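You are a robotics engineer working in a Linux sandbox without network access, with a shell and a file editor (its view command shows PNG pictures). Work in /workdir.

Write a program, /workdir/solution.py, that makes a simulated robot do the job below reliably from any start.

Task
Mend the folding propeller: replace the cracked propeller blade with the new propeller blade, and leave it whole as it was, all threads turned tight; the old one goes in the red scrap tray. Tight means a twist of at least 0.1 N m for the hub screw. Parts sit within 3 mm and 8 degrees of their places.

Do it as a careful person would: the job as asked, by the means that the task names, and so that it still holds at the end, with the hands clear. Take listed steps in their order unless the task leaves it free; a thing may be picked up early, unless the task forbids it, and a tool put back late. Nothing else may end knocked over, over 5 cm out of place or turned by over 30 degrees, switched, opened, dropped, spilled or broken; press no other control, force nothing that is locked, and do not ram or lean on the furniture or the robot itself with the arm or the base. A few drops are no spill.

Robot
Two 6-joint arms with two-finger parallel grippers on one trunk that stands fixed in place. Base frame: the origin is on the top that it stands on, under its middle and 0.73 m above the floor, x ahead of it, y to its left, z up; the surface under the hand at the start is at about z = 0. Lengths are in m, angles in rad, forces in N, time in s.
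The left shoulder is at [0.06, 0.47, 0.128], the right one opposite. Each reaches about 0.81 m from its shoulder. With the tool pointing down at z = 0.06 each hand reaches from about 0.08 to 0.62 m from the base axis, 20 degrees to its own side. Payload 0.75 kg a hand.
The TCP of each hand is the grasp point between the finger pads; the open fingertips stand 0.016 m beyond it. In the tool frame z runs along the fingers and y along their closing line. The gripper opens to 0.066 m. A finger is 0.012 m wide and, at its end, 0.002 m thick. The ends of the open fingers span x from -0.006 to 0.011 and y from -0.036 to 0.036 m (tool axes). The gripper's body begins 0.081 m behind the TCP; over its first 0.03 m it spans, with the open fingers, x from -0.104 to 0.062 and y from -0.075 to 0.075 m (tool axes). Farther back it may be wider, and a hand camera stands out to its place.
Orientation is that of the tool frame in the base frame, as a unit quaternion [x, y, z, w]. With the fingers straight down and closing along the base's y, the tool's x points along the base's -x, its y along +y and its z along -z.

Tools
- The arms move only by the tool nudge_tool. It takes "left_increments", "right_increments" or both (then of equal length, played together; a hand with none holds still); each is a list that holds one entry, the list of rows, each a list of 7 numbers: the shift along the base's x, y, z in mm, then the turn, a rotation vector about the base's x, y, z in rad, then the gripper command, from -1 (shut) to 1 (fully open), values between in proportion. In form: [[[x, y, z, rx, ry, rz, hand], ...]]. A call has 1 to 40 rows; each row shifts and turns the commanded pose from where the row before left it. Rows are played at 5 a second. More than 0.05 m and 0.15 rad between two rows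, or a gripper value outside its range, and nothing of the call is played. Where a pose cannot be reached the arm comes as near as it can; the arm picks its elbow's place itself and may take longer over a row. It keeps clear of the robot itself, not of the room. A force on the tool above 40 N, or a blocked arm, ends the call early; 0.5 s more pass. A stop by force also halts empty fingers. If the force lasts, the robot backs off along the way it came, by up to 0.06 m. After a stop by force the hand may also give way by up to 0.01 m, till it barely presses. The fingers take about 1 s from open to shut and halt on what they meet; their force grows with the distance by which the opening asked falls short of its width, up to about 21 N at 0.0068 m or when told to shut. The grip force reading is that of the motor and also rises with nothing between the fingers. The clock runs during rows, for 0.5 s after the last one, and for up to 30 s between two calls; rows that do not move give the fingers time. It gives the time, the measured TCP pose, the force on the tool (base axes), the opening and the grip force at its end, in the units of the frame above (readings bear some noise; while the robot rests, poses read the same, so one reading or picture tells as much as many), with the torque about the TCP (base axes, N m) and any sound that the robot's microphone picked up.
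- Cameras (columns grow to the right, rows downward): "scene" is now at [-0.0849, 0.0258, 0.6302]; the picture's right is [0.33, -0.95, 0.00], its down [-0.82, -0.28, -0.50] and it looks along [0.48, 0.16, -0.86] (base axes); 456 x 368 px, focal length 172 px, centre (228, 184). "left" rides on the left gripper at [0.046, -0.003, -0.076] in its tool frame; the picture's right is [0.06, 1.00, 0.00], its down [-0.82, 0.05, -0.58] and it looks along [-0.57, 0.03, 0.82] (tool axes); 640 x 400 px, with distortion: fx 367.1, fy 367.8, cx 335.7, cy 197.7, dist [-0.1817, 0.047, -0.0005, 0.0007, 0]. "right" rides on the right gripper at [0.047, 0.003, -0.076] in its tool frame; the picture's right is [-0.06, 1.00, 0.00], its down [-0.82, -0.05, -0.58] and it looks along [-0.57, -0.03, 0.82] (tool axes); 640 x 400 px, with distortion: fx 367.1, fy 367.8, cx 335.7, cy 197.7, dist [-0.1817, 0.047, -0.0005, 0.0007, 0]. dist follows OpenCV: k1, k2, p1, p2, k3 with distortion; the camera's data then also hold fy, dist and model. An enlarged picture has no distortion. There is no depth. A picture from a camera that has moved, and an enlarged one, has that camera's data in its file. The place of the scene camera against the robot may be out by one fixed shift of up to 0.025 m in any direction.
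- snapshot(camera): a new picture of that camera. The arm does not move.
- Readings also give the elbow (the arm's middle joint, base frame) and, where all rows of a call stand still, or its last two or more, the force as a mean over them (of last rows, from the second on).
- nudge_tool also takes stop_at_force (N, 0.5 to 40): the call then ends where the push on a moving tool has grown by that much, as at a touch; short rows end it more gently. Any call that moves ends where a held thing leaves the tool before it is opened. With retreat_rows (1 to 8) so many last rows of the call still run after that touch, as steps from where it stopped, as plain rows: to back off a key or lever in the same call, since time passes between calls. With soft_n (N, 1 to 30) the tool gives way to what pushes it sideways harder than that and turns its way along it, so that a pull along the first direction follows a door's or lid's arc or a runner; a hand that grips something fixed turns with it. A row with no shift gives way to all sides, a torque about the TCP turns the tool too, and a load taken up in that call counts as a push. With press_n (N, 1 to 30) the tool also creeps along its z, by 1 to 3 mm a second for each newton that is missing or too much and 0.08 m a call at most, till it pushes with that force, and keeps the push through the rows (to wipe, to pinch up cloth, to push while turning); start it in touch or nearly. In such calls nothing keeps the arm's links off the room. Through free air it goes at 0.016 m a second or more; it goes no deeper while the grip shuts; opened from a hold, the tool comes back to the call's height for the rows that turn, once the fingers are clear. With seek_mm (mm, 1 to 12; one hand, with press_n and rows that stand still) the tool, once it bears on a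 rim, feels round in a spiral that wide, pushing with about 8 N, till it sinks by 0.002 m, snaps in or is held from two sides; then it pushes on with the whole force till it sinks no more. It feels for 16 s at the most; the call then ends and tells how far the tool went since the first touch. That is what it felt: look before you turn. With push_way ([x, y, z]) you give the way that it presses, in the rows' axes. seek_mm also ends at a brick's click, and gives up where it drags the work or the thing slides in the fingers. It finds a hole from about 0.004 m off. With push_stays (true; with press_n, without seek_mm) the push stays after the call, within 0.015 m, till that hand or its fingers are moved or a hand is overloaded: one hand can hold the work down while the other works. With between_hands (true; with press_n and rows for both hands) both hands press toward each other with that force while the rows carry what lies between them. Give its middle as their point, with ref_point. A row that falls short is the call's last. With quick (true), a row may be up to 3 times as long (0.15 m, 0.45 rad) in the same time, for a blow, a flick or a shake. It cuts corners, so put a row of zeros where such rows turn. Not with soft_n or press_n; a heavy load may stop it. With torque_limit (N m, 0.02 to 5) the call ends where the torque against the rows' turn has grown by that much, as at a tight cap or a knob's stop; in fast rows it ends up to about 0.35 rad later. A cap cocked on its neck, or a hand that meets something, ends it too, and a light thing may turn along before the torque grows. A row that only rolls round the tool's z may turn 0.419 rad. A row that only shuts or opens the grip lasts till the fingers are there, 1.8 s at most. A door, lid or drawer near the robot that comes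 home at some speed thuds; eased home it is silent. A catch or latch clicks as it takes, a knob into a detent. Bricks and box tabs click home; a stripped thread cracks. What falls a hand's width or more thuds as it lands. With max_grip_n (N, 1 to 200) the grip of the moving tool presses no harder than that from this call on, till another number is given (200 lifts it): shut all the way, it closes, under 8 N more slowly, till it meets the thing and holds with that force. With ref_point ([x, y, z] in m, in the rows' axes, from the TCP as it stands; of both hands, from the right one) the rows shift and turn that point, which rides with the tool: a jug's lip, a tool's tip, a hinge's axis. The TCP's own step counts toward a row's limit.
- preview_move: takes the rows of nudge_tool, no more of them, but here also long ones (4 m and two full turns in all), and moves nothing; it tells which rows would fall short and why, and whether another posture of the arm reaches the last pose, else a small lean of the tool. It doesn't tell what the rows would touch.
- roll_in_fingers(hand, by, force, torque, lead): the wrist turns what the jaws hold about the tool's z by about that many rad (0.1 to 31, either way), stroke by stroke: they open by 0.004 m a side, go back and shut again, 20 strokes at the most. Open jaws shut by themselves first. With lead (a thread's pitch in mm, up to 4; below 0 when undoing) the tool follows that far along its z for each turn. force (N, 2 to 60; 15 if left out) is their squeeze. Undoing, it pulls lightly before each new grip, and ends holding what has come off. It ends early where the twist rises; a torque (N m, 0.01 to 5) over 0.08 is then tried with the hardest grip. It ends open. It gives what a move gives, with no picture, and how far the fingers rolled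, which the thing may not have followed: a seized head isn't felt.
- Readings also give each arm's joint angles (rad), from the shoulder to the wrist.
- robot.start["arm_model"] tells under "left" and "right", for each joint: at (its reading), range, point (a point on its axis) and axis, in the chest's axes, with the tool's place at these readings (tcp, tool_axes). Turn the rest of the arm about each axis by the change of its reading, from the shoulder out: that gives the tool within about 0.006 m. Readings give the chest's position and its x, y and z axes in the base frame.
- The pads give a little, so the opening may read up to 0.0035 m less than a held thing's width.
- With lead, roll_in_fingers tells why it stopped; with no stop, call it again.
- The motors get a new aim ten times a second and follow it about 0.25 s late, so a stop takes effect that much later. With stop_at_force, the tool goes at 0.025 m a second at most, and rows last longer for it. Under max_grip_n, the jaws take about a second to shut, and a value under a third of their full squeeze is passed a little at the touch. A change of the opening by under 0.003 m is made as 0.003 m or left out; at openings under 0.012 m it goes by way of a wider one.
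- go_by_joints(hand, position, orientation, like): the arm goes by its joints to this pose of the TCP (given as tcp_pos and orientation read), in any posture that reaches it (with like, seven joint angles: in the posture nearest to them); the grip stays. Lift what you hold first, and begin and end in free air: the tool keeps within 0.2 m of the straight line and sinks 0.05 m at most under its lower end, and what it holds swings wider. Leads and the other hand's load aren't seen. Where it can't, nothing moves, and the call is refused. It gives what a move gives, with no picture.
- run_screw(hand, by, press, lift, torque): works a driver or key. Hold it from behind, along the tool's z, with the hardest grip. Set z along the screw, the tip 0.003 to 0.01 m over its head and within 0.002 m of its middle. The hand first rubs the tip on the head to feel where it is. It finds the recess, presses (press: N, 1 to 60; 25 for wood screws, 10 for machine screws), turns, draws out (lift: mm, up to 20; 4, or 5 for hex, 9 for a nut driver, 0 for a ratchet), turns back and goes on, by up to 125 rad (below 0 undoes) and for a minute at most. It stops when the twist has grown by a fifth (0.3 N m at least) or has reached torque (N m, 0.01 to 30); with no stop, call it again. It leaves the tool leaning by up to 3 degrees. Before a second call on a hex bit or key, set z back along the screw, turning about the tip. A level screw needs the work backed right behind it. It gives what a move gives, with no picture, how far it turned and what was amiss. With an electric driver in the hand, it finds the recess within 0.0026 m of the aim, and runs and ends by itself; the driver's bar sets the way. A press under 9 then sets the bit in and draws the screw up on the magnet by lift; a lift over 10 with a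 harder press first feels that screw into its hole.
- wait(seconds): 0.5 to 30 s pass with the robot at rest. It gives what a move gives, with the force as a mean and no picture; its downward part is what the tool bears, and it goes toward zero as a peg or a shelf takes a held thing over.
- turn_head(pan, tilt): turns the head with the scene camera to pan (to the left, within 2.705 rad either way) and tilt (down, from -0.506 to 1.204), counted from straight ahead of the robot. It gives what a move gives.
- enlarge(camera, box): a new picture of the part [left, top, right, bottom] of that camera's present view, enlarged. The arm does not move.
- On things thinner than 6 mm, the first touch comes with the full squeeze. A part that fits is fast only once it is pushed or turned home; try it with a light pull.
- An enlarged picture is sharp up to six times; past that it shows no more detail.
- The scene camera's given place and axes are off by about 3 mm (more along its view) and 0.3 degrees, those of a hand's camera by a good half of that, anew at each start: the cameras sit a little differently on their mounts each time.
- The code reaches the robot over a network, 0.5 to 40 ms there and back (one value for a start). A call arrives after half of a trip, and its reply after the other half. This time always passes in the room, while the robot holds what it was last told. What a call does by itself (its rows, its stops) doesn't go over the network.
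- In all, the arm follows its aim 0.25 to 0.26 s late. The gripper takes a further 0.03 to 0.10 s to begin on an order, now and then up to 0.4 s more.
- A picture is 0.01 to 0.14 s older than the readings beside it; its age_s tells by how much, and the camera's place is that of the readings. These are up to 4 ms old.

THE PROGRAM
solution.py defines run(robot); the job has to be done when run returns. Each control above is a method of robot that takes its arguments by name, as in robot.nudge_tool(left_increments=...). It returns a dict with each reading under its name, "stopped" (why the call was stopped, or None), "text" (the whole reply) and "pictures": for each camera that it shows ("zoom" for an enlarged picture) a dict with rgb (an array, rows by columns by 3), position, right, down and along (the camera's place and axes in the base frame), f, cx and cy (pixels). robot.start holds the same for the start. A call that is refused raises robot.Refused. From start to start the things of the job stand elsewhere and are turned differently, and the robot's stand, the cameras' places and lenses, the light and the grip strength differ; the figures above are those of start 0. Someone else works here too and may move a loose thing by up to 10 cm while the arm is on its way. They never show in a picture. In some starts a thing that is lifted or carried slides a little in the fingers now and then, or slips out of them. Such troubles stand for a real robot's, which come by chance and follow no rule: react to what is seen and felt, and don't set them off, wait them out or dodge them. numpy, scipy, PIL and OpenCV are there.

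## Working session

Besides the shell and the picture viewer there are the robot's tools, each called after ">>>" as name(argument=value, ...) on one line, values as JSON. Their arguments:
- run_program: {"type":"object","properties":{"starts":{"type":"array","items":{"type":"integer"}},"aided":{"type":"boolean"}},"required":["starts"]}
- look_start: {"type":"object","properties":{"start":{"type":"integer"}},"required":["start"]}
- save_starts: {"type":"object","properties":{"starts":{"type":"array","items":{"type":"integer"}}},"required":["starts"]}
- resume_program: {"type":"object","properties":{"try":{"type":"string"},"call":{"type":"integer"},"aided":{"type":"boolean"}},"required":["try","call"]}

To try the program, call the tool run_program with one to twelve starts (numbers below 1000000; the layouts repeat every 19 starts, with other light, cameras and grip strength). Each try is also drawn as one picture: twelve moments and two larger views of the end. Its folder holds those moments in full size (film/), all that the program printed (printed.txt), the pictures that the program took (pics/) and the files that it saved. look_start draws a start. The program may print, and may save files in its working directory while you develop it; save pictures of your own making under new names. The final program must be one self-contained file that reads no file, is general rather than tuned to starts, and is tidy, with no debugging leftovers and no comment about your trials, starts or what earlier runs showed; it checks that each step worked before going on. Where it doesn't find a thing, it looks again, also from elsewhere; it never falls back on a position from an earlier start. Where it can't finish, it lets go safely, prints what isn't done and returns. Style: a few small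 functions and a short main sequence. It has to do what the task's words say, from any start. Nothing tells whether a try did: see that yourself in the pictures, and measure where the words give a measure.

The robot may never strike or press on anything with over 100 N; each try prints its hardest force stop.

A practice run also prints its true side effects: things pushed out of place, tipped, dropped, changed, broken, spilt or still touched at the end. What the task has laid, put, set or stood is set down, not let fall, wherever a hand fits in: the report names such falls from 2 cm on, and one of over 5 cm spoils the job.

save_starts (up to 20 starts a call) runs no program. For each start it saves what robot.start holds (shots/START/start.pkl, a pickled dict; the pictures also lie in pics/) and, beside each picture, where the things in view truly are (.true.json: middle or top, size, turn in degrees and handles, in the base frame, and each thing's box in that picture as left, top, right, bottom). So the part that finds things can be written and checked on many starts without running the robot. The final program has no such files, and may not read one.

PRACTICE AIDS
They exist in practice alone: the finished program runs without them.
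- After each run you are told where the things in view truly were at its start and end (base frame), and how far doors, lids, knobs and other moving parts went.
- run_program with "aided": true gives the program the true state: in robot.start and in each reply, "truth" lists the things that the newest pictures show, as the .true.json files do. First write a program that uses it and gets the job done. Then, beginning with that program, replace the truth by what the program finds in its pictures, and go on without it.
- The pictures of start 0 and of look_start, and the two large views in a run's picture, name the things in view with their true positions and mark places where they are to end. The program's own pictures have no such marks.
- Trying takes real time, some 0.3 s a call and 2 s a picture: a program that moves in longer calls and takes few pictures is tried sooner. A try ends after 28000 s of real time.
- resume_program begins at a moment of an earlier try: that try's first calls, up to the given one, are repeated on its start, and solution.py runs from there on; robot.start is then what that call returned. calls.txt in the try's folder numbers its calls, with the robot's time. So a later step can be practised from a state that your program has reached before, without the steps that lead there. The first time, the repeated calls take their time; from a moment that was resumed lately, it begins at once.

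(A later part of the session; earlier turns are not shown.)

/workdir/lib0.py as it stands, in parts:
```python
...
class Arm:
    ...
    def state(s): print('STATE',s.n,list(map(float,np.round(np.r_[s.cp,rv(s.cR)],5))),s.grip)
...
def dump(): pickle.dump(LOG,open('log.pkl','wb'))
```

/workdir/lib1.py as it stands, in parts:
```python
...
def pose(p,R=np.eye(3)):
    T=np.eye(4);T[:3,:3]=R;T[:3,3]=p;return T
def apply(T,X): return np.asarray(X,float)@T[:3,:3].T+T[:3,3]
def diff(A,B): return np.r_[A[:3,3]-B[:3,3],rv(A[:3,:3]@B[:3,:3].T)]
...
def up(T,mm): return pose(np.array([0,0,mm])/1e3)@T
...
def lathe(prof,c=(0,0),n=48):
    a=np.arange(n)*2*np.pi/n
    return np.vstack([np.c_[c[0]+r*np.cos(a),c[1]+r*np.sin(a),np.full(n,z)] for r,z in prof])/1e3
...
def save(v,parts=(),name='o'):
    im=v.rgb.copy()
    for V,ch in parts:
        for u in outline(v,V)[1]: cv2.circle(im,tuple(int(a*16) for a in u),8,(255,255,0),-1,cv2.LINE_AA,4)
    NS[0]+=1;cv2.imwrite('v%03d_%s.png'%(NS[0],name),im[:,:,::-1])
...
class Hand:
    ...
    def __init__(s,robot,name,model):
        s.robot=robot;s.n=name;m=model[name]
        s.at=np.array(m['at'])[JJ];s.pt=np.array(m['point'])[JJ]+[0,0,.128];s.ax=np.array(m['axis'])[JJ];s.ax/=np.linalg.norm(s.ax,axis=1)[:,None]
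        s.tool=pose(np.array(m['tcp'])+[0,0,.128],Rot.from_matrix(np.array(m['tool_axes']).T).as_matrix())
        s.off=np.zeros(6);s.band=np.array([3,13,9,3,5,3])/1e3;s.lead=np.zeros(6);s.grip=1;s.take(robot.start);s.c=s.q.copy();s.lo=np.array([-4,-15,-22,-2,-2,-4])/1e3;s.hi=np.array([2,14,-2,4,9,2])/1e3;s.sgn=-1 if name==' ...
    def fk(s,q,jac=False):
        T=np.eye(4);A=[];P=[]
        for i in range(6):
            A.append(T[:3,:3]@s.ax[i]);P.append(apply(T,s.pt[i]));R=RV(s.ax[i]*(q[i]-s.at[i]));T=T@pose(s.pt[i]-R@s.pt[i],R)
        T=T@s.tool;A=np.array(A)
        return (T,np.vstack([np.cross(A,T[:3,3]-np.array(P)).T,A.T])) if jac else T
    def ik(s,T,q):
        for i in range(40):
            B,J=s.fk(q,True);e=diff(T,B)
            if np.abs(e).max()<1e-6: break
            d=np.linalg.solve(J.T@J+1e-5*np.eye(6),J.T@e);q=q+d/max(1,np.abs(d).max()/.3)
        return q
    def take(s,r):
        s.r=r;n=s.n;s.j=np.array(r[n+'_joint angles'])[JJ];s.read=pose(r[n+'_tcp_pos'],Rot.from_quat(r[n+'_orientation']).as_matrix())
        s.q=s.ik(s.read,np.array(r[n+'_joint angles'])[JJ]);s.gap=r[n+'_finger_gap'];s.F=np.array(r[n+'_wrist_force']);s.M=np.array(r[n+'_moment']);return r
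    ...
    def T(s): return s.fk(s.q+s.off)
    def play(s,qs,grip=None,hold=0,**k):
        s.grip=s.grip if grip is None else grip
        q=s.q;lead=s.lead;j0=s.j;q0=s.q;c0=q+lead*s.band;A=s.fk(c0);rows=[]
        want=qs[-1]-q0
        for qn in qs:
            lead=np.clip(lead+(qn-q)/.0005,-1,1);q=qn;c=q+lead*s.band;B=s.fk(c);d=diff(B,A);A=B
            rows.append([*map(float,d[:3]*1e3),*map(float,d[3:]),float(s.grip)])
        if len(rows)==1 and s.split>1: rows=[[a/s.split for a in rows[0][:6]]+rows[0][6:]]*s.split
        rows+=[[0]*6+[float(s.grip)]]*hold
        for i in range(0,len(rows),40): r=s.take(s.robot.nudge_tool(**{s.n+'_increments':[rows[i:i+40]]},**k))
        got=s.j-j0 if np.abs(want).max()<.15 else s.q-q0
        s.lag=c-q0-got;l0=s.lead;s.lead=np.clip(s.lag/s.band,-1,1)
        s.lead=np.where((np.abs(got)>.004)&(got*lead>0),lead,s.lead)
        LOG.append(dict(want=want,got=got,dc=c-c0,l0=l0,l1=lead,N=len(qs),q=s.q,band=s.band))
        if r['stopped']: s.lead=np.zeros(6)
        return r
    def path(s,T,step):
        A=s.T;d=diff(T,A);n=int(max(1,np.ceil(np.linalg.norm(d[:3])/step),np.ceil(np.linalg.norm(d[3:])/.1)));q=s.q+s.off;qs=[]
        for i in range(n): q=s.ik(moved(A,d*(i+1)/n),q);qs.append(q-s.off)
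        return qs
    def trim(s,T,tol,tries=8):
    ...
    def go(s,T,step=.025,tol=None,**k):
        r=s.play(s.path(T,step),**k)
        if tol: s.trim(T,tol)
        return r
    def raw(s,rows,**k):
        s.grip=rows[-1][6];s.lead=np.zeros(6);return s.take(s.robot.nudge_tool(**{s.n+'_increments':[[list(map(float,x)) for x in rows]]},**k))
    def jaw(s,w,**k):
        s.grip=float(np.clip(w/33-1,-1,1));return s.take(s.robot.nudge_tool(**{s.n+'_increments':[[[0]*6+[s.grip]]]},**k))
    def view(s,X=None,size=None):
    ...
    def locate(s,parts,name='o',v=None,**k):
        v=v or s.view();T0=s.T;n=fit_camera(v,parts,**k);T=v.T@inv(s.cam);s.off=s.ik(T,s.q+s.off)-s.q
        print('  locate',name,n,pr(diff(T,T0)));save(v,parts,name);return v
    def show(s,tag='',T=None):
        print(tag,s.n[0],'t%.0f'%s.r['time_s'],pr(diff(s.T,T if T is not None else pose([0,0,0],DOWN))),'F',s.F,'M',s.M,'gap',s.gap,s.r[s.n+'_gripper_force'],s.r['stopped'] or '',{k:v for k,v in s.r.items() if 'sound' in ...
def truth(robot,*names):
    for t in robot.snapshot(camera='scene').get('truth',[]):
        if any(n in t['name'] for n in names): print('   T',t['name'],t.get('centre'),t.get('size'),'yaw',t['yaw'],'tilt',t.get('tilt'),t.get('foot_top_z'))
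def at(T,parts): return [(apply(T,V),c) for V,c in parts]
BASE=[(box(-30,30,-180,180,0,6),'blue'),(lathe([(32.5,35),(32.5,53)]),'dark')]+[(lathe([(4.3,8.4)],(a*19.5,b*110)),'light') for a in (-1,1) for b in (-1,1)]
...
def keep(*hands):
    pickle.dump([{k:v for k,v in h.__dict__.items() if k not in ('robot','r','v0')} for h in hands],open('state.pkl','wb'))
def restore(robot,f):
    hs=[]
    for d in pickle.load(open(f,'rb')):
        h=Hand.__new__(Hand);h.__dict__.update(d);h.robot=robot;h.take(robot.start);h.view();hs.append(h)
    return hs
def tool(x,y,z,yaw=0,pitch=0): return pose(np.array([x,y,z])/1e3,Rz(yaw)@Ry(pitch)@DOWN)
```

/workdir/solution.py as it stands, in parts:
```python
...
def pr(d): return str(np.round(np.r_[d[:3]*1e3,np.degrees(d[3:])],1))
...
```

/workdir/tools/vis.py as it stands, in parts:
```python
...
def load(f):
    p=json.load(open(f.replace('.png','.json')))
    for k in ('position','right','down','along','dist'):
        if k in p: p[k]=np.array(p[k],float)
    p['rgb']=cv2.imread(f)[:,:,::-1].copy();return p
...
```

>>> run_program(starts=[0])

```text
start 0: the program ran to its end; ended at 188 s after 134 calls; force stops 0; side effects: none; picture: runs/014_start0/film.png
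truly, at the start (base frame, m): propeller blade middle [0.305, 0.096, 0.067], turned 90.0 degrees; propeller blade middle [0.125, 0.093, 0.005], turned -66.0 degrees; hub plate middle [0.305, 0.0, 0.08], turned -90.0 degrees; spinner cap middle [0.305, 0.0, 0.094], turned -90.0 degrees; cracked propeller blade middle [0.305, -0.096, 0.067], turned -90.0 degrees; scrap top [0.42, 0.22, 0.004], turned -90.0 degrees; red scrap tray middle [0.42, 0.22, 0.011], turned -90.0 degrees; screw block middle [0.43, 0.017, 0.004], turned -120.0 degrees; propeller leaflet middle [0.589, 0.02, 0.133], turned -89.0 degrees; cross screwdriver middle [0.115, -0.178, 0.015], turned 106.0 degrees; gimbal yoke middle [0.57, -0.33, 0.033], turned -92.0 degrees; camera lens middle [0.41, 0.455, 0.015], turned -90.0 degrees; lens cap middle [0.225, 0.455, 0.006], turned -90.0 degrees
truly, at the end (base frame, m): propeller blade middle [0.305, 0.096, 0.067], turned 90.0 degrees; propeller blade middle [0.125, 0.093, 0.005], turned -66.0 degrees; hub plate middle [0.305, 0.0, 0.08], turned -90.0 degrees; spinner cap middle [0.305, 0.0, 0.094], turned -90.0 degrees; cracked propeller blade middle [0.305, -0.096, 0.067], turned -90.0 degrees; scrap top [0.42, 0.22, 0.004], turned -90.0 degrees; cross screwdriver middle [0.115, -0.178, 0.015], turned 106.0 degrees; screw block middle [0.43, 0.017, 0.004], turned -120.0 degrees; lens cap middle [0.225, 0.455, 0.006], turned -90.0 degrees; red scrap tray middle [0.42, 0.22, 0.011], turned -90.0 degrees; camera lens middle [0.41, 0.455, 0.015], turned -90.0 degrees; survey camera middle [0.41, 0.565, 0.022], turned -90.0 degrees; pan motor middle [0.225, 0.605, 0.01], turned -90.0 degrees; propeller leaflet middle [0.589, 0.02, 0.133], turned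 -89.0 degrees
every row is in reach
right hand would fall short: row 1 (row 1: joint 5 at its end (1 is at the shoulder); short by 0.814 m and 0.0 rad; no clear posture reaches the last pose from here)
[ -0.1   2.6 -11.9  -1.5   0.7   0.3]
```

```bash
cd /workdir && cat > t3.py <<'E'
import pickle,numpy as np
np.set_printoptions(precision=2,suppress=True,linewidth=170)
log=pickle.load(open('runs/014_start0/log.pkl','rb'))
lag=np.array([l[5]-l[2] for l in log])*1e3
tau=np.array([l[7].T@np.r_[l[3],l[4]] for l in log])
for b in range(10):
    s=slice(b*13,b*13+13)
    mid=(lag[s].max(0)+lag[s].min(0))/2;half=(lag[s].max(0)-lag[s].min(0))/2
    k=np.array([np.polyfit(lag[s,j],tau[s,j],1) for j in range(6)])
    print(b,'mid',mid.round(1),'half',half.round(1),'kp',(k[:,0]*1e3).round(0),'lag0',(-k[:,1]/k[:,0]).round(1))
for j in range(6):
    print(j,np.c_[lag[65:78,j],tau[65:78,j]].T)
E
python t3.py
```

```text
0 mid [ -1.6  18.9 -57.2   3.   26.9  -3.2] half [ 3.8 33.2 44.9  5.8 25.   6.8] kp [ -50.   85. -143.  -15.  204.   -2.] lag0 [ -1.3  -0.4 -32.3   4.9  14.4  -6.8]
1 mid [  9.1 -11.6   0.5 -17.5 -15.6   4.3] half [ 4.4 23.1 21.3  6.1 13.2  7.9] kp [ -59.  115. -329.  -16.  449.   -6.] lag0 [  9.  -19.1   0.  -17.9 -14.3   3.3]
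2 mid [ -21.6  -62.6  122.7    4.7 -103.6 -595.1] half [ 8.2 30.3 79.3  7.6 53.6 35.8] kp [ -9.  42.  33.  -3. -48.  -1.] lag0 [ -27.9  -75.5   76.9   -6.5  -87.3 -613.6]
3 mid [    8.4  -638.5  1313.2    -0.   -631.6 -2125.7] half [ 22.6 102.2 200.   17.9 105.7  70.8] kp [ 13. -18.  27.  -3. -43.  -0.] lag0 [    4.1  -597.6  1260.1   -10.   -611.6 -2206.8]
4 mid [  181.3  -276.    755.9    27.1  -378.3 -2892.8] half [ 14.3  95.9 191.6  16.1 103.4  50.3] kp [ -0.   6.   9.  -5. -18.  -0.] lag0 [ -472.6  -469.4   459.6    24.6  -273.  -2847.1]
5 mid [ -0.9 -18.5 -14.4  -0.1   2.7  -3.3] half [ 3.9 21.4 19.3  5.7 12.4  6.6] kp [  57.  119. -350.  -37.  339.   -5.] lag0 [ -2.  -23.3 -11.6   0.5   1.9  -0.6]
6 mid [  1.7 -14.5 -19.4  -2.2   6.1   1.2] half [ 4.2 21.1 19.8  6.6 10.8  7.4] kp [ -43.  103. -344.  -36.  361.   -5.] lag0 [  2.  -22.3 -17.3  -0.6   7.6  -0.3]
7 mid [ -1.7 -21.4  -7.9   2.5  -4.1  -0.6] half [ 3.6 15.4 12.2  4.7  7.4  7.3] kp [ -33.  168. -461.  -36.   65.   -2.] lag0 [ -0.3 -23.4  -3.    2.  -21.4   2.2]
8 mid [  2.  -11.5  -2.7   2.2  -8.6   2.3] half [ 4.8 14.4 13.9  5.4 10.4  9.2] kp [ -30.  -13. -303.  -20.  113.   -2.] lag0 [ 3.6  7.6 -2.9  1.4 -8.5  3.6]
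9 mid [  59.6  105.3 -214.7    7.5   79.6 -220.8] half [23.9 27.7 52.8 11.9 50.3 19.7] kp [ -4.  14. -37.  -5.   2.   0.] lag0 [  87.5   70.5 -239.     9.4  375.6 -195.8]
0 [[ 2.45  2.28 -1.7   2.98  0.25  0.44 -4.82 -1.64 -1.53 -3.69 -4.27  1.01 -3.58]
 [-0.03  0.06  0.26  0.21  0.14  0.66 -0.57 -0.18  0.39 -0.1  -0.21  0.1   0.05]]
1 [[ -8.69  -6.18 -36.24   2.89 -26.87 -39.93   1.55 -36.18 -11.39 -34.36 -11.64  -2.3  -32.77]
 [  2.57   3.01  -1.24   3.21  -2.2   -1.43   2.54   0.2   -0.78  -1.37   1.38   3.68  -2.27]]
2 [[-11.96 -18.69   4.52 -31.39   1.35   4.85 -33.71  -5.    -4.35  -4.92 -15.82 -26.21 -11.73]
 [  5.55   5.76  -5.97   5.92  -4.23  -5.99   5.76  -3.41  -0.22  -5.64   3.46   6.01  -6.23]]
3 [[ 0.65 -5.79  5.54  0.15 -0.74  3.33  4.54 -2.23 -0.21  2.44  3.36  0.95 -3.06]
 [-0.06  0.21  0.01  0.    0.07  0.02 -0.31  0.    0.24 -0.09 -0.25 -0.19  0.24]]
4 [[ 1.68  2.52 -8.88 12.91 -5.13 -9.65 15.08 -2.67 -7.9   3.03  2.69 10.03  6.16]
 [ 4.07  4.59 -5.06  4.71 -3.34 -4.97  4.37 -3.6   0.42 -4.74  2.55  4.57 -5.32]]
5 [[ 1.75  3.31 -9.94 -0.83  3.09 -2.35 -4.24 -6.77 -0.67  3.14 -5.01  2.08  1.94]
 [-0.02  0.01  0.04  0.02 -0.04  0.04  0.02  0.02 -0.   -0.01  0.01 -0.   -0.05]]
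```

```bash
cd /workdir && cat > t3.py <<'E'
import pickle,numpy as np
np.set_printoptions(precision=1,suppress=True,linewidth=190)
log=pickle.load(open('runs/014_start0/log.pkl','rb'))
lag=np.array([l[5]-l[6] for l in log])*1e3
qc=np.array([l[5] for l in log])*1e3;q=np.array([l[6] for l in log])*1e3;jj=np.array([l[2] for l in log])*1e3
for b in (0,5,6,7,8):
    s=slice(b*13,b*13+13)
    mid=(lag[s].max(0)+lag[s].min(0))/2;half=(lag[s].max(0)-lag[s].min(0))/2
    print(b,'mid',mid.round(1),'half',half.round(1),'q-j',(q-jj)[s].mean(0),(q-jj)[s].std(0))
for j in range(6):
    print(j);print(np.c_[np.diff(jj[:,j])[77:104],lag[78:105,j]].T)
E
python t3.py
```

```text
0 mid [ -1.8  18.9 -57.9   4.2  27.   -3.6] half [ 3.7 33.  45.5  5.4 25.1  5.9] q-j [-0.   0.1  0.4 -0.7 -0.2 -0. ] [0.7 1.3 2.5 1.1 1.7 0.8]
5 mid [ -0.5 -19.5 -13.2   0.4   1.6  -2. ] half [ 4.4 21.8 19.7  5.4 13.9  6.8] q-j [-0.5  0.2 -0.3 -0.2  0.2  0.1] [0.6 1.1 2.2 0.7 1.7 1. ]
6 mid [  1.5 -14.6 -18.6  -2.7   5.7   1.9] half [ 3.9 21.9 21.3  6.2 12.5  6.7] q-j [-0.2  0.6 -1.3 -0.1  1.   0. ] [0.5 1.  2.3 0.7 1.8 0.8]
7 mid [ -1.9 -21.7  -6.5   2.7  -6.1  -1.3] half [ 3.3 15.5 12.   4.2  7.3  8.7] q-j [ 0.1  0.2 -0.  -0.2  0.5  0.4] [0.8 0.9 2.3 0.7 1.6 1.2]
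8 mid [  3.  -12.   -2.1   2.1  -7.9   2.1] half [ 5.  13.9 13.9  5.6 10.5  8.6] q-j [-0.2  0.2 -0.2 -0.3 -0.8  0.5] [1.  0.9 1.  1.2 0.9 1.2]
0
[[  0.    0.  -17.    0.   12.   30.    0.  -21.   38.  -33.    2.   -7.   24.  -28.  -21.    9.   -3.    7.   19.  -12.    0.   -6.    4.  -11.    2.   12.   53. ]
 [ -2.1  -1.9  -2.4   3.9   5.4   2.9   2.2   1.6   4.1  -0.1   2.9  -0.9   5.2  -3.4  -5.2   0.7  -2.5  -0.1  -0.4  -3.4  -4.6  -3.9   0.6  -3.8   1.5  -0.8   2.8]]
1
[[ -37.   -10.   -24.    80.   -21.   -35.    -2.     2.     0.    51.   -69.    37.   -47.    30.    22.     4.    89.   -84.     0.   -40.     9.     7.     3.    -2.    -1.    14.
  -583. ]
 [ -32.8  -36.4  -33.2    7.3  -29.8  -31.1  -10.2  -26.   -12.8   -0.9  -35.5   -1.1  -36.1  -24.6  -10.1  -27.8   -7.4  -29.9   -9.8  -37.2   -6.7  -13.7  -25.5  -17.2   -6.7   -6.1
   -25.9]]
2
[[  85.    26.    16.  -145.    37.    90.   -52.   101.   -64.  -103.   108.   -98.   117.   -36.   -60.    37.  -157.   122.   -23.   156.  -130.    -1.    68.   -14.   -63.   -24.
  1230. ]
 [  -3.5   -1.7   -3.1  -39.9   -8.6  -10.2  -20.5   -3.7  -14.4  -24.3   -1.6  -21.3    2.7   -1.2   -6.1   -1.3  -15.9   -9.5  -18.5    4.7  -12.1    2.7    5.6   -4.4  -15.3  -11.2
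    11.8]]
3
[[-43.  -21.   52.  -14.  -28.  -15.    5.    3.  -85.   78.    2.   -9.   -7.   35.   25.    7.  -21.   26.  -40.  -19.   43.    5.  -29.    2.   34.  -66.   32. ]
 [ -2.4  -4.9   3.6  -2.   -2.3  -1.6   0.7  -2.   -8.9   3.3  -0.5  -3.6  -5.    2.9   4.    4.4  -1.5   6.9   0.7  -1.1   6.7  -0.4  -1.    2.    5.7   0.4   6.2]]
4
[[ -99.   -62.    30.    72.     0.   -89.    54.   -53.    -1.    71.   -21.   100.  -128.    28.    28.    -5.    45.     6.   -32.  -120.   127.     4.   -86.    35.    47.    25.
  -648. ]
 [  -3.    -4.9    6.5   18.2   -0.2    2.8    9.1   -5.    -2.4    8.1    0.5    6.2   -6.7   -4.6   -6.    -3.8   -1.2    1.2   -8.2   -9.9   -1.4  -13.5   -8.    -4.9    0.5   -3.
   -18.4]]
5
[[-1616.    -69.    -47.     96.     54.     86.    -84.   -106.     76.     53.    -53.    -43.     98.   3070.     22.     25.    -14.    -40.    -58.    147.    -11.    -42.     67.
   -173.    105.    -81.  -1448. ]
 [   -4.3    -3.1    -1.5     8.6     4.7     2.4    -4.8    -1.5     8.1     5.9    -3.9     1.      4.8     7.4    -1.1     2.5    -2.2    -3.8    -8.4     6.3    -3.8    -5.1     4.3
     -7.7     0.2   -10.     -6.2]]
```

```bash
cd /workdir
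python - <<'E'
s=open('lib1.py').read()
a=s.index('    def play(s,qs');b=s.index('    def path(s')
s=s[:a]+'''    def sync(s,T=None):
        q=s.q if T is None else s.ik(T,s.q+s.off)-s.off
        C=s.fk(q);s.take(s.robot.go_by_joints(hand=s.n,position=list(C[:3,3]),orientation=list(Rot.from_matrix(C[:3,:3]).as_quat()),like=list(s.r[s.n+'_joint angles'])));s.c=q;s.lead=np.zeros(6)
    def send(s,cs,grips,**k):
        rows=[];A=s.fk(s.c)
        for c,g in zip(cs,grips):
            B=s.fk(c);d=diff(B,A);A=B;rows.append([*map(float,d[:3]*1e3),*map(float,d[3:]),float(g)])
        for i in range(0,len(rows),40):
            r=s.take(s.robot.nudge_tool(**{s.n+'_increments':[rows[i:i+40]]},**k))
            if r['stopped']: print('STOP',r['stopped']);break
        s.c=cs[-1];s.grip=grips[-1];return r
    def play(s,qs,grip=None,hold=0,**k):
        q=s.q;lead=s.lead;j0=s.j;q0=s.q;base=s.c-q-lead*s.band;cs=[]
        for qn in qs:
            lead=np.clip(lead+(qn-q)/.0005,-1,1);q=qn;cs.append(base+q+lead*s.band)
        cs+=cs[-1:]*hold
        r=s.send(cs,[s.grip if grip is None else grip]*len(cs),**k)
        got=s.j-j0
        s.lead=np.where((np.abs(got)>.004)&(got*lead>0),lead,np.clip((s.c-base-q0-got)/s.band,-1,1))
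        return r
    def roll(s,*steps,**k):
        cs=[];gs=[];c=s.c
        for a,w in steps:
            n=max(1,int(np.ceil(abs(a)/.14)))
            for i in range(n): c=c+np.r_[0,0,0,0,0,a/n];cs.append(c);gs.append(np.clip(w/33-1,-1,1))
        return s.send(cs,gs,**k)
'''+s[b:]
a=s.index('    def raw(s');b=s.index('    def jaw(s')
s=s[:a]+s[b:]
s=s.replace("s.band=np.array([3,13,9,3,5,3])/1e3","s.band=np.array([3,13,9,3,5,3])*.75e-3")
open('lib2.py','w').write(s)
E
cat > e.py <<'E'
def run(robot):
    L,R=restore(robot,'/workdir/runs/008_start0/state.pkl')
    for h in (L,R): h.band=np.array([3,13,9,3,5,3])*.75e-3;h.sync(up(h.T,15))
    R.mount=np.array([0,-.8,-1.8])/1e3;R.cam=pose(R.mount)@R.cam
    H=pose([.305,0,0]);M=at(H,BASE+[(lathe([(27,72),(27,76)]),'solid')])
    def S(z,yaw): return H@tool(0,-18,z,yaw)
    R.go(S(125,1.57));R.locate(M);R.go(S(110,1.57),tol=1);R.locate(M);R.jaw(18)
    R.go(S(100,1.57),tol=1);R.locate(M)
    T=S(92.5,1.57);R.go(T,tol=1,step=.003);R.locate(M);R.trim(T,1);R.show('at',T)
    keep(L,R);print(R.j)
    R.roll((.6,17))
    for i in range(12):
        R.roll((0,0),(-1.2,0));R.show('undo',T)
        R.roll((0,17),(1.2,17))
        if i%3==0: truth(robot,'hub screw');save(R.view(apply(H,[0,-.018,.078]),30))
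E
cat lib2.py e.py > solution.py
```

```text
(no output)
```

>>> resume_program(try="runs/008_start0", call=134, aided=true)

```text
start 0: the program ran to its end; ended at 188 s after 77 calls; force stops 0; side effects: none; picture: runs/015_start0/film.png
truly, at the start (base frame, m): propeller blade middle [0.305, 0.096, 0.067], turned 90.0 degrees; propeller blade middle [0.125, 0.093, 0.005], turned -66.0 degrees; hub plate middle [0.305, 0.0, 0.08], turned -90.0 degrees; spinner cap middle [0.305, 0.0, 0.094], turned -90.0 degrees; cracked propeller blade middle [0.305, -0.096, 0.067], turned -90.0 degrees; scrap top [0.42, 0.22, 0.004], turned -90.0 degrees; red scrap tray middle [0.42, 0.22, 0.011], turned -90.0 degrees; screw block middle [0.43, 0.017, 0.004], turned -120.0 degrees; propeller leaflet middle [0.589, 0.02, 0.133], turned -89.0 degrees; cross screwdriver middle [0.115, -0.178, 0.015], turned 106.0 degrees; gimbal yoke middle [0.57, -0.33, 0.033], turned -92.0 degrees; camera lens middle [0.41, 0.455, 0.015], turned -90.0 degrees; lens cap middle [0.225, 0.455, 0.006], turned -90.0 degrees
truly, at the end (base frame, m): propeller blade middle [0.305, 0.096, 0.067], turned 90.0 degrees; propeller blade middle [0.125, 0.093, 0.005], turned -66.0 degrees; hub plate middle [0.305, 0.0, 0.08], turned -90.0 degrees; hub screw middle [0.305, 0.018, 0.073], turned -90.0 degrees; hub screw middle [0.305, -0.018, 0.075], turned -6.0 degrees; spinner cap middle [0.2, -0.109, 0.018], turned -89.0 degrees; cracked propeller blade middle [0.305, -0.096, 0.067], turned -90.0 degrees; scrap top [0.42, 0.22, 0.004], turned -90.0 degrees; cross screwdriver middle [0.115, -0.178, 0.015], turned 106.0 degrees; red scrap tray middle [0.42, 0.22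, 0.011], turned -90.0 degrees; propeller leaflet middle [0.589, 0.02, 0.133], turned -89.0 degrees; lens cap middle [0.225, 0.455, 0.006], turned -90.0 degrees; camera lens middle [0.41, 0.455, 0.015], turned -90.0 degrees; large silver thumb nut middle [0.225, 0.53, 0.007], turned -90.0 degrees; survey camera middle [0.41, 0.565, 0.022], turned -90.0 degrees; pan motor middle [0.225, 0.605, 0.01], turned -90.0 degrees
  locate o (132, 150) [-0.7  0.8 -1.3 -0.1 -0.  -0. ]
  locate o (135, 151) [-0.4  0.1 -0.3 -0.1  0.  -0. ]
  locate o (118, 151) [ 0.3 -1.2  0.2  0.   0.1  0. ]
  locate o (115, 139) [-0.1 -0.3 -0.2  0.   0.1  0. ]
at r t121 [-0.7 -1.4  0.6  0.6 -0.1 -0.1] F [ -7.8 -15.9  -3.1] M [ 0.26 -0.26  0.05] gap 0.0182 0.2  
[ 1.11   0.564  1.194 -0.037  1.307 -0.482]
undo r t125 [-0.4 -0.1  0.6  0.4  0.2 34.2] F [ -4.7 -11.3   0.1] M [ 0.26 -0.14 -0.02] gap 0.0092 20.4  
   T hub screw [0.305, 0.018, 0.073] [0.011, 0.011, 0.015] yaw -90.0 tilt 0 [0.065, 0.08]
   T hub screw [0.305, -0.018, 0.073] [0.011, 0.011, 0.015] yaw -30.0 tilt 0 [0.065, 0.08]
undo r t131 [-0.7  0.6  0.5  0.4  0.2 34.1] F [ -6.5 -13.6  -0.1] M [ 0.37 -0.06 -0.03] gap 0.0097 21.5  
undo r t136 [-0.5  0.3  0.1  0.4  0.3 34.3] F [ -5.8 -11.1  -0.5] M [ 0.32 -0.05 -0.02] gap 0.0092 21.5  
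undo r t141 [-0.4  0.4  0.2  0.4  0.3 34. ] F [-4.3 -7.8 -0.4] M [ 0.27 -0.15  0.  ] gap 0.0094 20.7  
   T hub screw [0.305, 0.018, 0.073] [0.011, 0.011, 0.015] yaw -90.0 tilt 0 [0.065, 0.08]
   T hub screw [0.305, -0.018, 0.073] [0.011, 0.011, 0.015] yaw 172.0 tilt 0 [0.066, 0.081]
undo r t147 [-0.9  0.8  0.   0.5  0.4 34.5] F [-2.  -3.7  1.9] M [ 0.32 -0.05 -0.05] gap 0.0092 21.1  
undo r t153 [-1.   1.   0.3  0.4  0.2 34. ] F [ 0.7 -0.8  3. ] M [ 0.2  -0.08 -0.05] gap 0.0097 21.3  
undo r t158 [-0.7  0.7  0.3  0.4  0.3 34.3] F [ -5.9 -12.2   0.8] M [ 0.32 -0.02  0.  ] gap 0.0092 21.4  
   T hub screw [0.305, 0.018, 0.073] [0.011, 0.011, 0.015] yaw -90.0 tilt 0 [0.065, 0.08]
   T hub screw [0.305, -0.018, 0.074] [0.011, 0.011, 0.015] yaw 14.0 tilt 0 [0.066, 0.081]
undo r t164 [-0.5  0.6  0.4  0.4  0.3 34.1] F [-0.7 -1.   3.8] M [-0.08  0.18 -0.03] gap 0.0094 21.1  
undo r t169 [-0.7  0.7 -0.4  0.4  0.2 34.2] F [ -6.9 -15.3  -0.6] M [ 0.36 -0.2  -0.03] gap 0.0097 20.9  
undo r t175 [-0.7  0.6  0.2  0.4  0.3 34.2] F [-3.5 -5.4  1.6] M [ 0.23 -0.14 -0.01] gap 0.0099 21.2  
   T hub screw [0.305, 0.018, 0.073] [0.011, 0.011, 0.015] yaw -90.0 tilt 0 [0.065, 0.08]
   T hub screw [0.305, -0.018, 0.074] [0.011, 0.011, 0.015] yaw -142.0 tilt 0 [0.067, 0.082]
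undo r t180 [-0.8  0.6 -0.1  0.3  0.4 34.1] F [-0.4 -2.2  2.9] M [-0.07  0.14 -0.02] gap 0.0097 20.8  
undo r t186 [-0.8  1.  -0.1  0.4  0.3 34.5] F [-2.6 -6.2 -0.1] M [ 0.34 -0.15 -0.04] gap 0.0099 21.4
```

```bash
cd /workdir && grep -n " 12[0-3]\.[0-9] s" runs/015_start0/calls.txt; tail -2 runs/015_start0/calls.txt
```

```text
178:178 120.7 s nudge_tool
179:179 122.4 s nudge_tool
210 185.6 s nudge_tool
211 188.3 s nudge_tool
```

```bash
cd /workdir && cat > e.py <<'E'
def run(robot):
    L,R=restore(robot,'/workdir/runs/015_start0/state.pkl')
    H=pose([.305,0,0])
    def S(z,yaw): return H@tool(0,-18,z,yaw)
    def yaw(): return [t['yaw'] for t in robot.snapshot(camera='scene')['truth'] if t['name']=='hub screw']
    R.roll((-.5,17));R.jaw(0)
    for rep in range(2):
      for i in range(10):
        R.roll((.1,0));print('%.0f %.0f'%(R.c[5]*1e3,(R.c[5]-R.j[5])*1e3),R.M[2],R.r.get('heard',''),yaw() if i%3==0 else '')
      for i in range(6):
        R.roll((-.03,0));print('%.0f %.0f'%(R.c[5]*1e3,(R.c[5]-R.j[5])*1e3),R.M[2],R.r.get('heard',''),yaw() if i%5==0 else '')
      R.roll((0,17),(-.82,17));R.jaw(0)
    R.jaw(17)
E
cat lib2.py e.py > solution.py
```

```text
(no output)
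```

>>> resume_program(try="runs/015_start0", call=178, aided=true)

```text
start 0: the program ran to its end; ended at 154 s after 53 calls; force stops 0; side effects: none; picture: runs/016_start0/film.png
truly, at the start (base frame, m): propeller blade middle [0.305, 0.096, 0.067], turned 90.0 degrees; propeller blade middle [0.125, 0.093, 0.005], turned -66.0 degrees; hub plate middle [0.305, 0.0, 0.08], turned -90.0 degrees; spinner cap middle [0.305, 0.0, 0.094], turned -90.0 degrees; cracked propeller blade middle [0.305, -0.096, 0.067], turned -90.0 degrees; scrap top [0.42, 0.22, 0.004], turned -90.0 degrees; red scrap tray middle [0.42, 0.22, 0.011], turned -90.0 degrees; screw block middle [0.43, 0.017, 0.004], turned -120.0 degrees; propeller leaflet middle [0.589, 0.02, 0.133], turned -89.0 degrees; cross screwdriver middle [0.115, -0.178, 0.015], turned 106.0 degrees; gimbal yoke middle [0.57, -0.33, 0.033], turned -92.0 degrees; camera lens middle [0.41, 0.455, 0.015], turned -90.0 degrees; lens cap middle [0.225, 0.455, 0.006], turned -90.0 degrees
truly, at the end (base frame, m): propeller blade middle [0.305, 0.096, 0.067], turned 90.0 degrees; propeller blade middle [0.125, 0.093, 0.005], turned -66.0 degrees; hub plate middle [0.305, 0.0, 0.08], turned -90.0 degrees; hub screw middle [0.305, 0.018, 0.073], turned -90.0 degrees; hub screw middle [0.305, -0.018, 0.073], turned -89.0 degrees; spinner cap middle [0.2, -0.109, 0.018], turned -89.0 degrees; cracked propeller blade middle [0.305, -0.096, 0.067], turned -90.0 degrees; scrap top [0.42, 0.22, 0.004], turned -90.0 degrees; screw block middle [0.43, 0.017, 0.004], turned -120.0 degrees; cross screwdriver middle [0.115, -0.178, 0.015], turned 106.0 degrees; red scrap tray middle [0.42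, 0.22, 0.011], turned -90.0 degrees; propeller leaflet middle [0.589, 0.02, 0.133], turned -89.0 degrees; lens cap middle [0.225, 0.455, 0.006], turned -90.0 degrees; camera lens middle [0.41, 0.455, 0.015], turned -90.0 degrees; large silver thumb nut middle [0.225, 0.53, 0.007], turned -90.0 degrees; survey camera middle [0.41, 0.565, 0.022], turned -90.0 degrees
-888 11 0.1  [-90.0, -90.0]
-788 15 0.16  
-688 15 0.11  
-588 16 0.1  [-90.0, -97.0]
-488 15 0.09  
-388 10 0.06  
-288 14 0.11  [-90.0, -98.0]
-188 14 0.11  
-88 8 0.06  
12 10 0.12  [-90.0, -98.0]
-18 -16 -0.08  [-90.0, -98.0]
-48 -13 -0.06  
-78 -8 -0.07  
-108 -9 -0.03  
-138 -7 -0.05  
-168 -7 -0.06  [-90.0, -89.0]
-888 16 0.11  [-90.0, -90.0]
-788 18 0.11  
-688 15 0.07  
-588 16 0.06  [-90.0, -97.0]
-488 16 0.09  
-388 15 0.1  
-288 17 0.12  [-90.0, -98.0]
-188 14 0.06  
-88 13 0.09  
12 9 0.05  [-90.0, -98.0]
-18 -11 -0.08  [-90.0, -97.0]
-48 -11 -0.06  
-78 -8 -0.07  
-108 -7 -0.05  
-138 -7 -0.05  
-168 -7 -0.05  [-90.0, -89.0]
```

```bash
cd /workdir
cat > e.py <<'E'
def run(robot):
    L,R=restore(robot,'/workdir/runs/015_start0/state.pkl')
    H=pose([.305,0,0]);log=[]
    def yaw(): return [t['yaw'] for t in robot.snapshot(camera='scene')['truth'] if t['name']=='hub screw'][1]
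    def sweep(tag,a,w,n,tr=True):
        for i in range(n):
            R.roll((a,w));M=[R.M]+[np.array(R.roll((0,w))['right_moment']) for k in range(3)]
            log.append((tag,R.c[5],R.j[5],R.q[5],np.mean(M,0)@R.read[:3,2],yaw() if tr else 0))
    sweep('free+',.03,17,6,0);sweep('free-',-.03,17,6,0)
    R.jaw(0);sweep('undo',-.025,0,14);sweep('tight',.025,0,30);sweep('undo',-.025,0,14)
    R.jaw(17)
    pickle.dump(log,open('log.pkl','wb'))
E
cat lib2.py e.py > solution.py
```

```text
(no output)
```

>>> resume_program(try="runs/015_start0", call=178, aided=true)

```text
start 0: the program ran to its end; ended at 327 s after 342 calls; force stops 0; side effects: none; picture: runs/017_start0/film.png
truly, at the start (base frame, m): propeller blade middle [0.305, 0.096, 0.067], turned 90.0 degrees; propeller blade middle [0.125, 0.093, 0.005], turned -66.0 degrees; hub plate middle [0.305, 0.0, 0.08], turned -90.0 degrees; spinner cap middle [0.305, 0.0, 0.094], turned -90.0 degrees; cracked propeller blade middle [0.305, -0.096, 0.067], turned -90.0 degrees; scrap top [0.42, 0.22, 0.004], turned -90.0 degrees; red scrap tray middle [0.42, 0.22, 0.011], turned -90.0 degrees; screw block middle [0.43, 0.017, 0.004], turned -120.0 degrees; propeller leaflet middle [0.589, 0.02, 0.133], turned -89.0 degrees; cross screwdriver middle [0.115, -0.178, 0.015], turned 106.0 degrees; gimbal yoke middle [0.57, -0.33, 0.033], turned -92.0 degrees; camera lens middle [0.41, 0.455, 0.015], turned -90.0 degrees; lens cap middle [0.225, 0.455, 0.006], turned -90.0 degrees
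truly, at the end (base frame, m): propeller blade middle [0.305, 0.096, 0.067], turned 90.0 degrees; propeller blade middle [0.125, 0.093, 0.005], turned -66.0 degrees; hub plate middle [0.305, 0.0, 0.08], turned -90.0 degrees; hub screw middle [0.305, 0.018, 0.073], turned -90.0 degrees; hub screw middle [0.305, -0.018, 0.073], turned -75.0 degrees; spinner cap middle [0.2, -0.109, 0.018], turned -89.0 degrees; cracked propeller blade middle [0.305, -0.096, 0.067], turned -90.0 degrees; scrap top [0.42, 0.22, 0.004], turned -90.0 degrees; screw block middle [0.43, 0.017, 0.004], turned -120.0 degrees; cross screwdriver middle [0.115, -0.178, 0.015], turned 106.0 degrees; red scrap tray middle [0.42, 0.22, 0.011], turned -90.0 degrees; propeller leaflet middle [0.589, 0.02, 0.133], turned -89.0 degrees; lens cap middle [0.225, 0.455, 0.006], turned -90.0 degrees; camera lens middle [0.41, 0.455, 0.015], turned -90.0 degrees; large silver thumb nut middle [0.225, 0.53, 0.007], turned -90.0 degrees; survey camera middle [0.41, 0.565, 0.022], turned -90.0 degrees
```

```bash
cd /workdir && python -c "
import pickle,itertools
log=pickle.load(open('runs/017_start0/log.pkl','rb'))
for k,g in itertools.groupby(log,lambda l:l[0]):
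    print(k,' | '.join('%.0f %.0f %.0f %.0f'%((l[2]+.482)*57.3,(l[1]-l[2])*1e3,l[4]*1e3,l[5]) for l in g))"
```

```text
free+ 1 1 -33 0 | 3 -2 29 0 | 4 7 -42 0 | 6 6 -12 0 | 8 1 16 0 | 10 3 -9 0
free- 8 -3 2 0 | 7 -7 18 0 | 5 0 -11 0 | 3 -7 22 0 | 2 -6 18 0 | -0 -5 11 0
undo -2 -3 15 -89 | -3 -2 14 -87 | -4 -3 11 -86 | -6 -5 10 -85 | -7 -6 22 -83 | -9 -4 20 -82 | -10 -7 32 -81 | -12 -4 26 -79 | -13 -3 27 -78 | -14 -7 64 -76 | -16 -7 29 -75 | -17 -6 -1 -74 | -19 -8 22 -72 | -20 -5 17 -71
tight -19 9 -39 -71 | -18 4 -41 -73 | -16 3 -9 -74 | -15 6 -19 -76 | -14 8 -41 -77 | -12 0 6 -79 | -11 5 -60 -80 | -9 6 -22 -81 | -8 1 -15 -82 | -6 5 -44 -83 | -5 1 -2 -85 | -3 3 -9 -86 | -2 5 -40 -87 | -0 1 -25 -89 | 1 6 -69 -90 | 2 4 -30 -91 | 4 4 -32 -92 | 5 8 -69 -93 | 6 7 -60 -93 | 8 2 -41 -94 | 9 5 -53 -94 | 11 0 -10 -95 | 12 2 -24 -95 | 14 6 -58 -95 | 15 0 -9 -95 | 17 0 -18 -95 | 18 -1 -37 -95 | 20 2 -23 -95 | 21 4 -28 -95 | 23 1 -11 -95
undo 21 -5 53 -94 | 20 -9 12 -93 | 18 -1 32 -91 | 17 -3 22 -90 | 16 -5 32 -89 | 14 -6 14 -87 | 13 -5 18 -86 | 11 -4 33 -84 | 10 -6 28 -83 | 8 -1 22 -81 | 7 -3 12 -79 | 6 -6 7 -78 | 4 -3 32 -76 | 3 -5 23 -75
```

```bash
cd /workdir && cat > e.py <<'E'
def run(robot):
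    L,R=restore(robot,'/workdir/runs/015_start0/state.pkl')
    def yaw(): return [t['yaw'] for t in robot.snapshot(camera='scene')['truth'] if t['name']=='hub screw'][1]
    j0=R.j[5]
    def home(a):
        R.c[5]=R.q[5];R.jaw(17);R.roll((j0+a-R.j[5],17));R.jaw(0)
    for step,lim in ((.03,.05),(.03,.08),(.03,.1),(.03,.13),(.03,.16),(.03,.2),(.1,.2),(.1,.3),(.4,.4),(.4,.4)):
        home(-.55);n=int(1.2/step)
        r=R.send([R.c+np.r_[0,0,0,0,0,step*(i+1)] for i in range(n)],[-1]*n,torque_limit=lim)
        print(step,lim,'turned %.2f'%(R.j[5]-j0+.55),R.M[2],yaw(),r.get('heard',''))
    home(.3);R.roll((-.4,0));print(yaw())
    for tq in (.1,.15,.2):
        home(-.5);r=R.take(robot.roll_in_fingers(hand='right',by=1.0,torque=tq,lead=.8));print(tq,r['text'].split('head pan')[1],yaw())
E
cat lib2.py e.py > solution.py
```

```text
(no output)
```

>>> resume_program(try="runs/015_start0", call=178, aided=true)

```text
start 0: the program ran to its end; ended at 247 s after 72 calls; force stops 0; side effects: none; picture: runs/018_start0/film.png
truly, at the start (base frame, m): propeller blade middle [0.305, 0.096, 0.067], turned 90.0 degrees; propeller blade middle [0.125, 0.093, 0.005], turned -66.0 degrees; hub plate middle [0.305, 0.0, 0.08], turned -90.0 degrees; spinner cap middle [0.305, 0.0, 0.094], turned -90.0 degrees; cracked propeller blade middle [0.305, -0.096, 0.067], turned -90.0 degrees; scrap top [0.42, 0.22, 0.004], turned -90.0 degrees; red scrap tray middle [0.42, 0.22, 0.011], turned -90.0 degrees; screw block middle [0.43, 0.017, 0.004], turned -120.0 degrees; propeller leaflet middle [0.589, 0.02, 0.133], turned -89.0 degrees; cross screwdriver middle [0.115, -0.178, 0.015], turned 106.0 degrees; gimbal yoke middle [0.57, -0.33, 0.033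], turned -92.0 degrees; camera lens middle [0.41, 0.455, 0.015], turned -90.0 degrees; lens cap middle [0.225, 0.455, 0.006], turned -90.0 degrees
truly, at the end (base frame, m): propeller blade middle [0.305, 0.096, 0.067], turned 90.0 degrees; propeller blade middle [0.125, 0.093, 0.005], turned -66.0 degrees; hub plate middle [0.305, 0.0, 0.08], turned -90.0 degrees; hub screw middle [0.305, 0.018, 0.073], turned -90.0 degrees; hub screw middle [0.305, -0.018, 0.073], turned -102.0 degrees; spinner cap middle [0.2, -0.109, 0.018], turned -89.0 degrees; cracked propeller blade middle [0.305, -0.096, 0.067], turned -90.0 degrees; scrap top [0.42, 0.22, 0.004], turned -90.0 degrees; screw block middle [0.43, 0.017, 0.004], turned -120.0 degrees; cross screwdriver middle [0.115, -0.178, 0.015], turned 106.0 degrees; red scrap tray middle [0.42, 0.22, 0.011], turned -90.0 degrees; propeller leaflet middle [0.589, 0.02, 0.133], turned -89.0 degrees; lens cap middle [0.225, 0.455, 0.006], turned -90.0 degrees; camera lens middle [0.41, 0.455, 0.015], turned -90.0 degrees; large silver thumb nut middle [0.225, 0.53, 0.007], turned -90.0 degrees; survey camera middle [0.41, 0.565, 0.022], turned -90.0 degrees
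STOP stopped in row 9 (right hand): the torque grew by the amount asked; the commanded pose is now the measured one
0.03 0.05 turned 0.24 -0.04 -95.0 
0.03 0.08 turned 1.19 0.05 -100.0 
0.03 0.1 turned 1.19 0.07 -102.0 
0.03 0.13 turned 1.19 0.07 -102.0 
0.03 0.16 turned 1.19 0.0 -102.0 
0.03 0.2 turned 1.20 -0.01 -102.0 
0.1 0.2 turned 1.09 0.06 -102.0 
0.1 0.3 turned 1.09 0.01 -102.0 
0.4 0.4 turned 0.78 0.07 -102.0 
0.4 0.4 turned 0.80 -0.01 -102.0 
-102.0
0.1 , tilt: [0.0, 1.0]
fingers rolled: 0.0
strokes: 0
stopped: the jaws are shut, and hold nothing -102.0
0.15 , tilt: [0.0, 1.0]
fingers rolled: 0.0
strokes: 0
stopped: the jaws are shut, and hold nothing -102.0
0.2 , tilt: [0.0, 1.0]
fingers rolled: 0.0
strokes: 0
stopped: the jaws are shut, and hold nothing -102.0
```

```bash
cd /workdir && python - <<'E'
s=open('lib2.py').read()
s=s.replace("""            if r['stopped']: print('STOP',r['stopped']);break
        s.c=cs[-1];s.grip=grips[-1];return r""","""            if r['stopped']: break
        s.c=s.q.copy() if r['stopped'] and 'measured one' in r['stopped'] else cs[-1];s.grip=grips[-1]
        if r['stopped']: print('STOP',r['stopped'][:110])
        return r""")
open('lib2.py','w').write(s)
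E
cat > e.py <<'E'
def run(robot):
    L,R=restore(robot,'/workdir/runs/015_start0/state.pkl')
    def yaw(): return [t['yaw'] for t in robot.snapshot(camera='scene')['truth'] if t['name']=='hub screw'][1]
    j0=R.j[5];c0=R.c.copy();H=pose([.305,0,0]);T=H@tool(0,-18,92.5,1.57)
    def home(a):
        R.jaw(17);R.send([np.r_[c0[:5],R.c[5]]],[R.grip]);R.roll((j0+a-R.j[5],17));R.jaw(0)
    for step,lim in ((.03,.06),(.03,.08),(.03,.1),(.03,.12),(.03,.14),(.1,.14),(.1,.2),(.3,.2),(.3,.3)):
        home(-.55);n=int(1.2/step);y0=yaw()
        r=R.send([R.c+np.r_[0,0,0,0,0,step*(i+1)] for i in range(n)],[-1]*n,torque_limit=lim)
        print(step,lim,'turned %.2f'%(R.j[5]-j0+.55),R.M[2],y0,yaw(),R.gap,pr(diff(R.T,T)))
        home(.2);R.roll((-.4,0))
    for tq in (.1,.15):
        home(-.5);r=R.take(robot.roll_in_fingers(hand='right',by=1.0,torque=tq,lead=.8));print(tq,r['text'].split('head pan')[1],yaw());R.c[5]=R.q[5];R.grip=-.5
E
cat lib2.py e.py > solution.py
```

```text
(no output)
```

>>> resume_program(try="runs/015_start0", call=178, aided=true)

```text
start 0: the program ran to its end; ended at 261 s after 122 calls; force stops 0; side effects: none; picture: runs/019_start0/film.png
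truly, at the start (base frame, m): propeller blade middle [0.305, 0.096, 0.067], turned 90.0 degrees; propeller blade middle [0.125, 0.093, 0.005], turned -66.0 degrees; hub plate middle [0.305, 0.0, 0.08], turned -90.0 degrees; spinner cap middle [0.305, 0.0, 0.094], turned -90.0 degrees; cracked propeller blade middle [0.305, -0.096, 0.067], turned -90.0 degrees; scrap top [0.42, 0.22, 0.004], turned -90.0 degrees; red scrap tray middle [0.42, 0.22, 0.011], turned -90.0 degrees; screw block middle [0.43, 0.017, 0.004], turned -120.0 degrees; propeller leaflet middle [0.589, 0.02, 0.133], turned -89.0 degrees; cross screwdriver middle [0.115, -0.178, 0.015], turned 106.0 degrees; gimbal yoke middle [0.57, -0.33, 0.033], turned -92.0 degrees; camera lens middle [0.41, 0.455, 0.015], turned -90.0 degrees; lens cap middle [0.225, 0.455, 0.006], turned -90.0 degrees
truly, at the end (base frame, m): propeller blade middle [0.305, 0.096, 0.067], turned 90.0 degrees; propeller blade middle [0.125, 0.093, 0.005], turned -66.0 degrees; hub plate middle [0.305, 0.0, 0.08], turned -90.0 degrees; hub screw middle [0.305, 0.018, 0.073], turned -90.0 degrees; hub screw middle [0.305, -0.018, 0.073], turned -94.0 degrees; spinner cap middle [0.2, -0.109, 0.018], turned -89.0 degrees; cracked propeller blade middle [0.305, -0.096, 0.067], turned -90.0 degrees; scrap top [0.42, 0.22, 0.004], turned -90.0 degrees; screw block middle [0.43, 0.017, 0.004], turned -120.0 degrees; cross screwdriver middle [0.115, -0.178, 0.015], turned 106.0 degrees; propeller leaflet middle [0.589, 0.02, 0.133], turned -89.0 degrees; red scrap tray middle [0.42, 0.22, 0.011], turned -90.0 degrees; lens cap middle [0.225, 0.455, 0.006], turned -90.0 degrees; camera lens middle [0.41, 0.455, 0.015], turned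 -90.0 degrees; large silver thumb nut middle [0.225, 0.53, 0.007], turned -90.0 degrees; survey camera middle [0.41, 0.565, 0.022], turned -90.0 degrees
STOP stopped in row 9 (right hand): the torque grew by the amount asked; the commanded pose is now the measured one
0.03 0.06 turned 0.22 -0.01 -90.0 -94.0 0.0092 [-0.2 -0.1  0.2  0.4  0.2 18.9]
0.03 0.08 turned 1.21 -0.03 -94.0 -94.0 0.0 [  1.2   2.6   6.8   0.7  -0.8 -37.3]
0.03 0.1 turned 1.20 0.03 -94.0 -94.0 0.0 [  1.5   2.3   6.7   1.   -0.4 -37.1]
0.03 0.12 turned 1.20 0.04 -94.0 -94.0 0.0 [  2.4   2.5   6.1   1.3  -0.2 -37.5]
0.03 0.14 turned 1.21 -0.01 -94.0 -94.0 0.0 [  2.4   3.1   5.8   1.5  -0.2 -37.7]
0.1 0.14 turned 1.11 -0.01 -94.0 -94.0 0.0 [  2.5   3.7   7.6   1.6  -0.4 -31.9]
0.1 0.2 turned 1.12 -0.02 -94.0 -94.0 0.0 [  1.8   2.8   5.    1.3  -0.3 -32.4]
0.3 0.2 turned 1.21 -0.03 -94.0 -94.0 0.0 [  3.    3.4   5.8   1.7  -0.3 -37.7]
0.3 0.3 turned 1.22 0.05 -94.0 -94.0 0.0 [  2.1   4.2   5.5   1.7  -0.3 -38. ]
0.1 , tilt: [0.0, 1.0]
fingers rolled: 0.0
strokes: 0
stopped: the jaws are shut, and hold nothing -94.0
0.15 , tilt: [0.0, 1.0]
fingers rolled: 0.0
strokes: 0
stopped: the jaws are shut, and hold nothing -94.0
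```

```bash
cd /workdir
cat > e.py <<'E'
def run(robot):
    L,R=restore(robot,'/workdir/runs/015_start0/state.pkl')
    def yaw(): return [t['yaw'] for t in robot.snapshot(camera='scene')['truth'] if t['name']=='hub screw'][1]
    j0=R.j[5];H=pose([.305,0,0]);T=H@tool(0,-18,92.5,1.57)
    def again():
        R.jaw(18);R.go(up(R.T,20));R.sync(up(T,30));R.go(up(T,8),tol=1);R.go(T,tol=1,step=.003)
    def home(a):
        R.jaw(17);R.roll((j0+a-R.j[5],17));R.jaw(0)
    for step,lim in ((.03,.08),(.03,.1),(.03,.12),(.03,.14),(.03,.17),(.1,.14),(.1,.2),(.3,.2)):
        home(.2);R.roll((-.4,0))
        home(-.55);n=int(1.2/step);y0=yaw()
        r=R.send([R.c+np.r_[0,0,0,0,0,step*(i+1)] for i in range(n)],[-1]*n,torque_limit=lim)
        print(step,lim,'turned %.2f'%(R.j[5]-j0+.55),R.M[2],y0,yaw(),R.gap,pr(diff(R.T,T)))
        if r['stopped']: again()
    for tq in (.1,.15):
        home(.2);R.roll((-.4,0))
        home(-.5);r=R.take(robot.roll_in_fingers(hand='right',by=1.0,torque=tq,lead=.8));print(tq,r['text'].split('head pan')[1],yaw());again()
E
cat lib2.py e.py > solution.py
```

```text
(no output)
```

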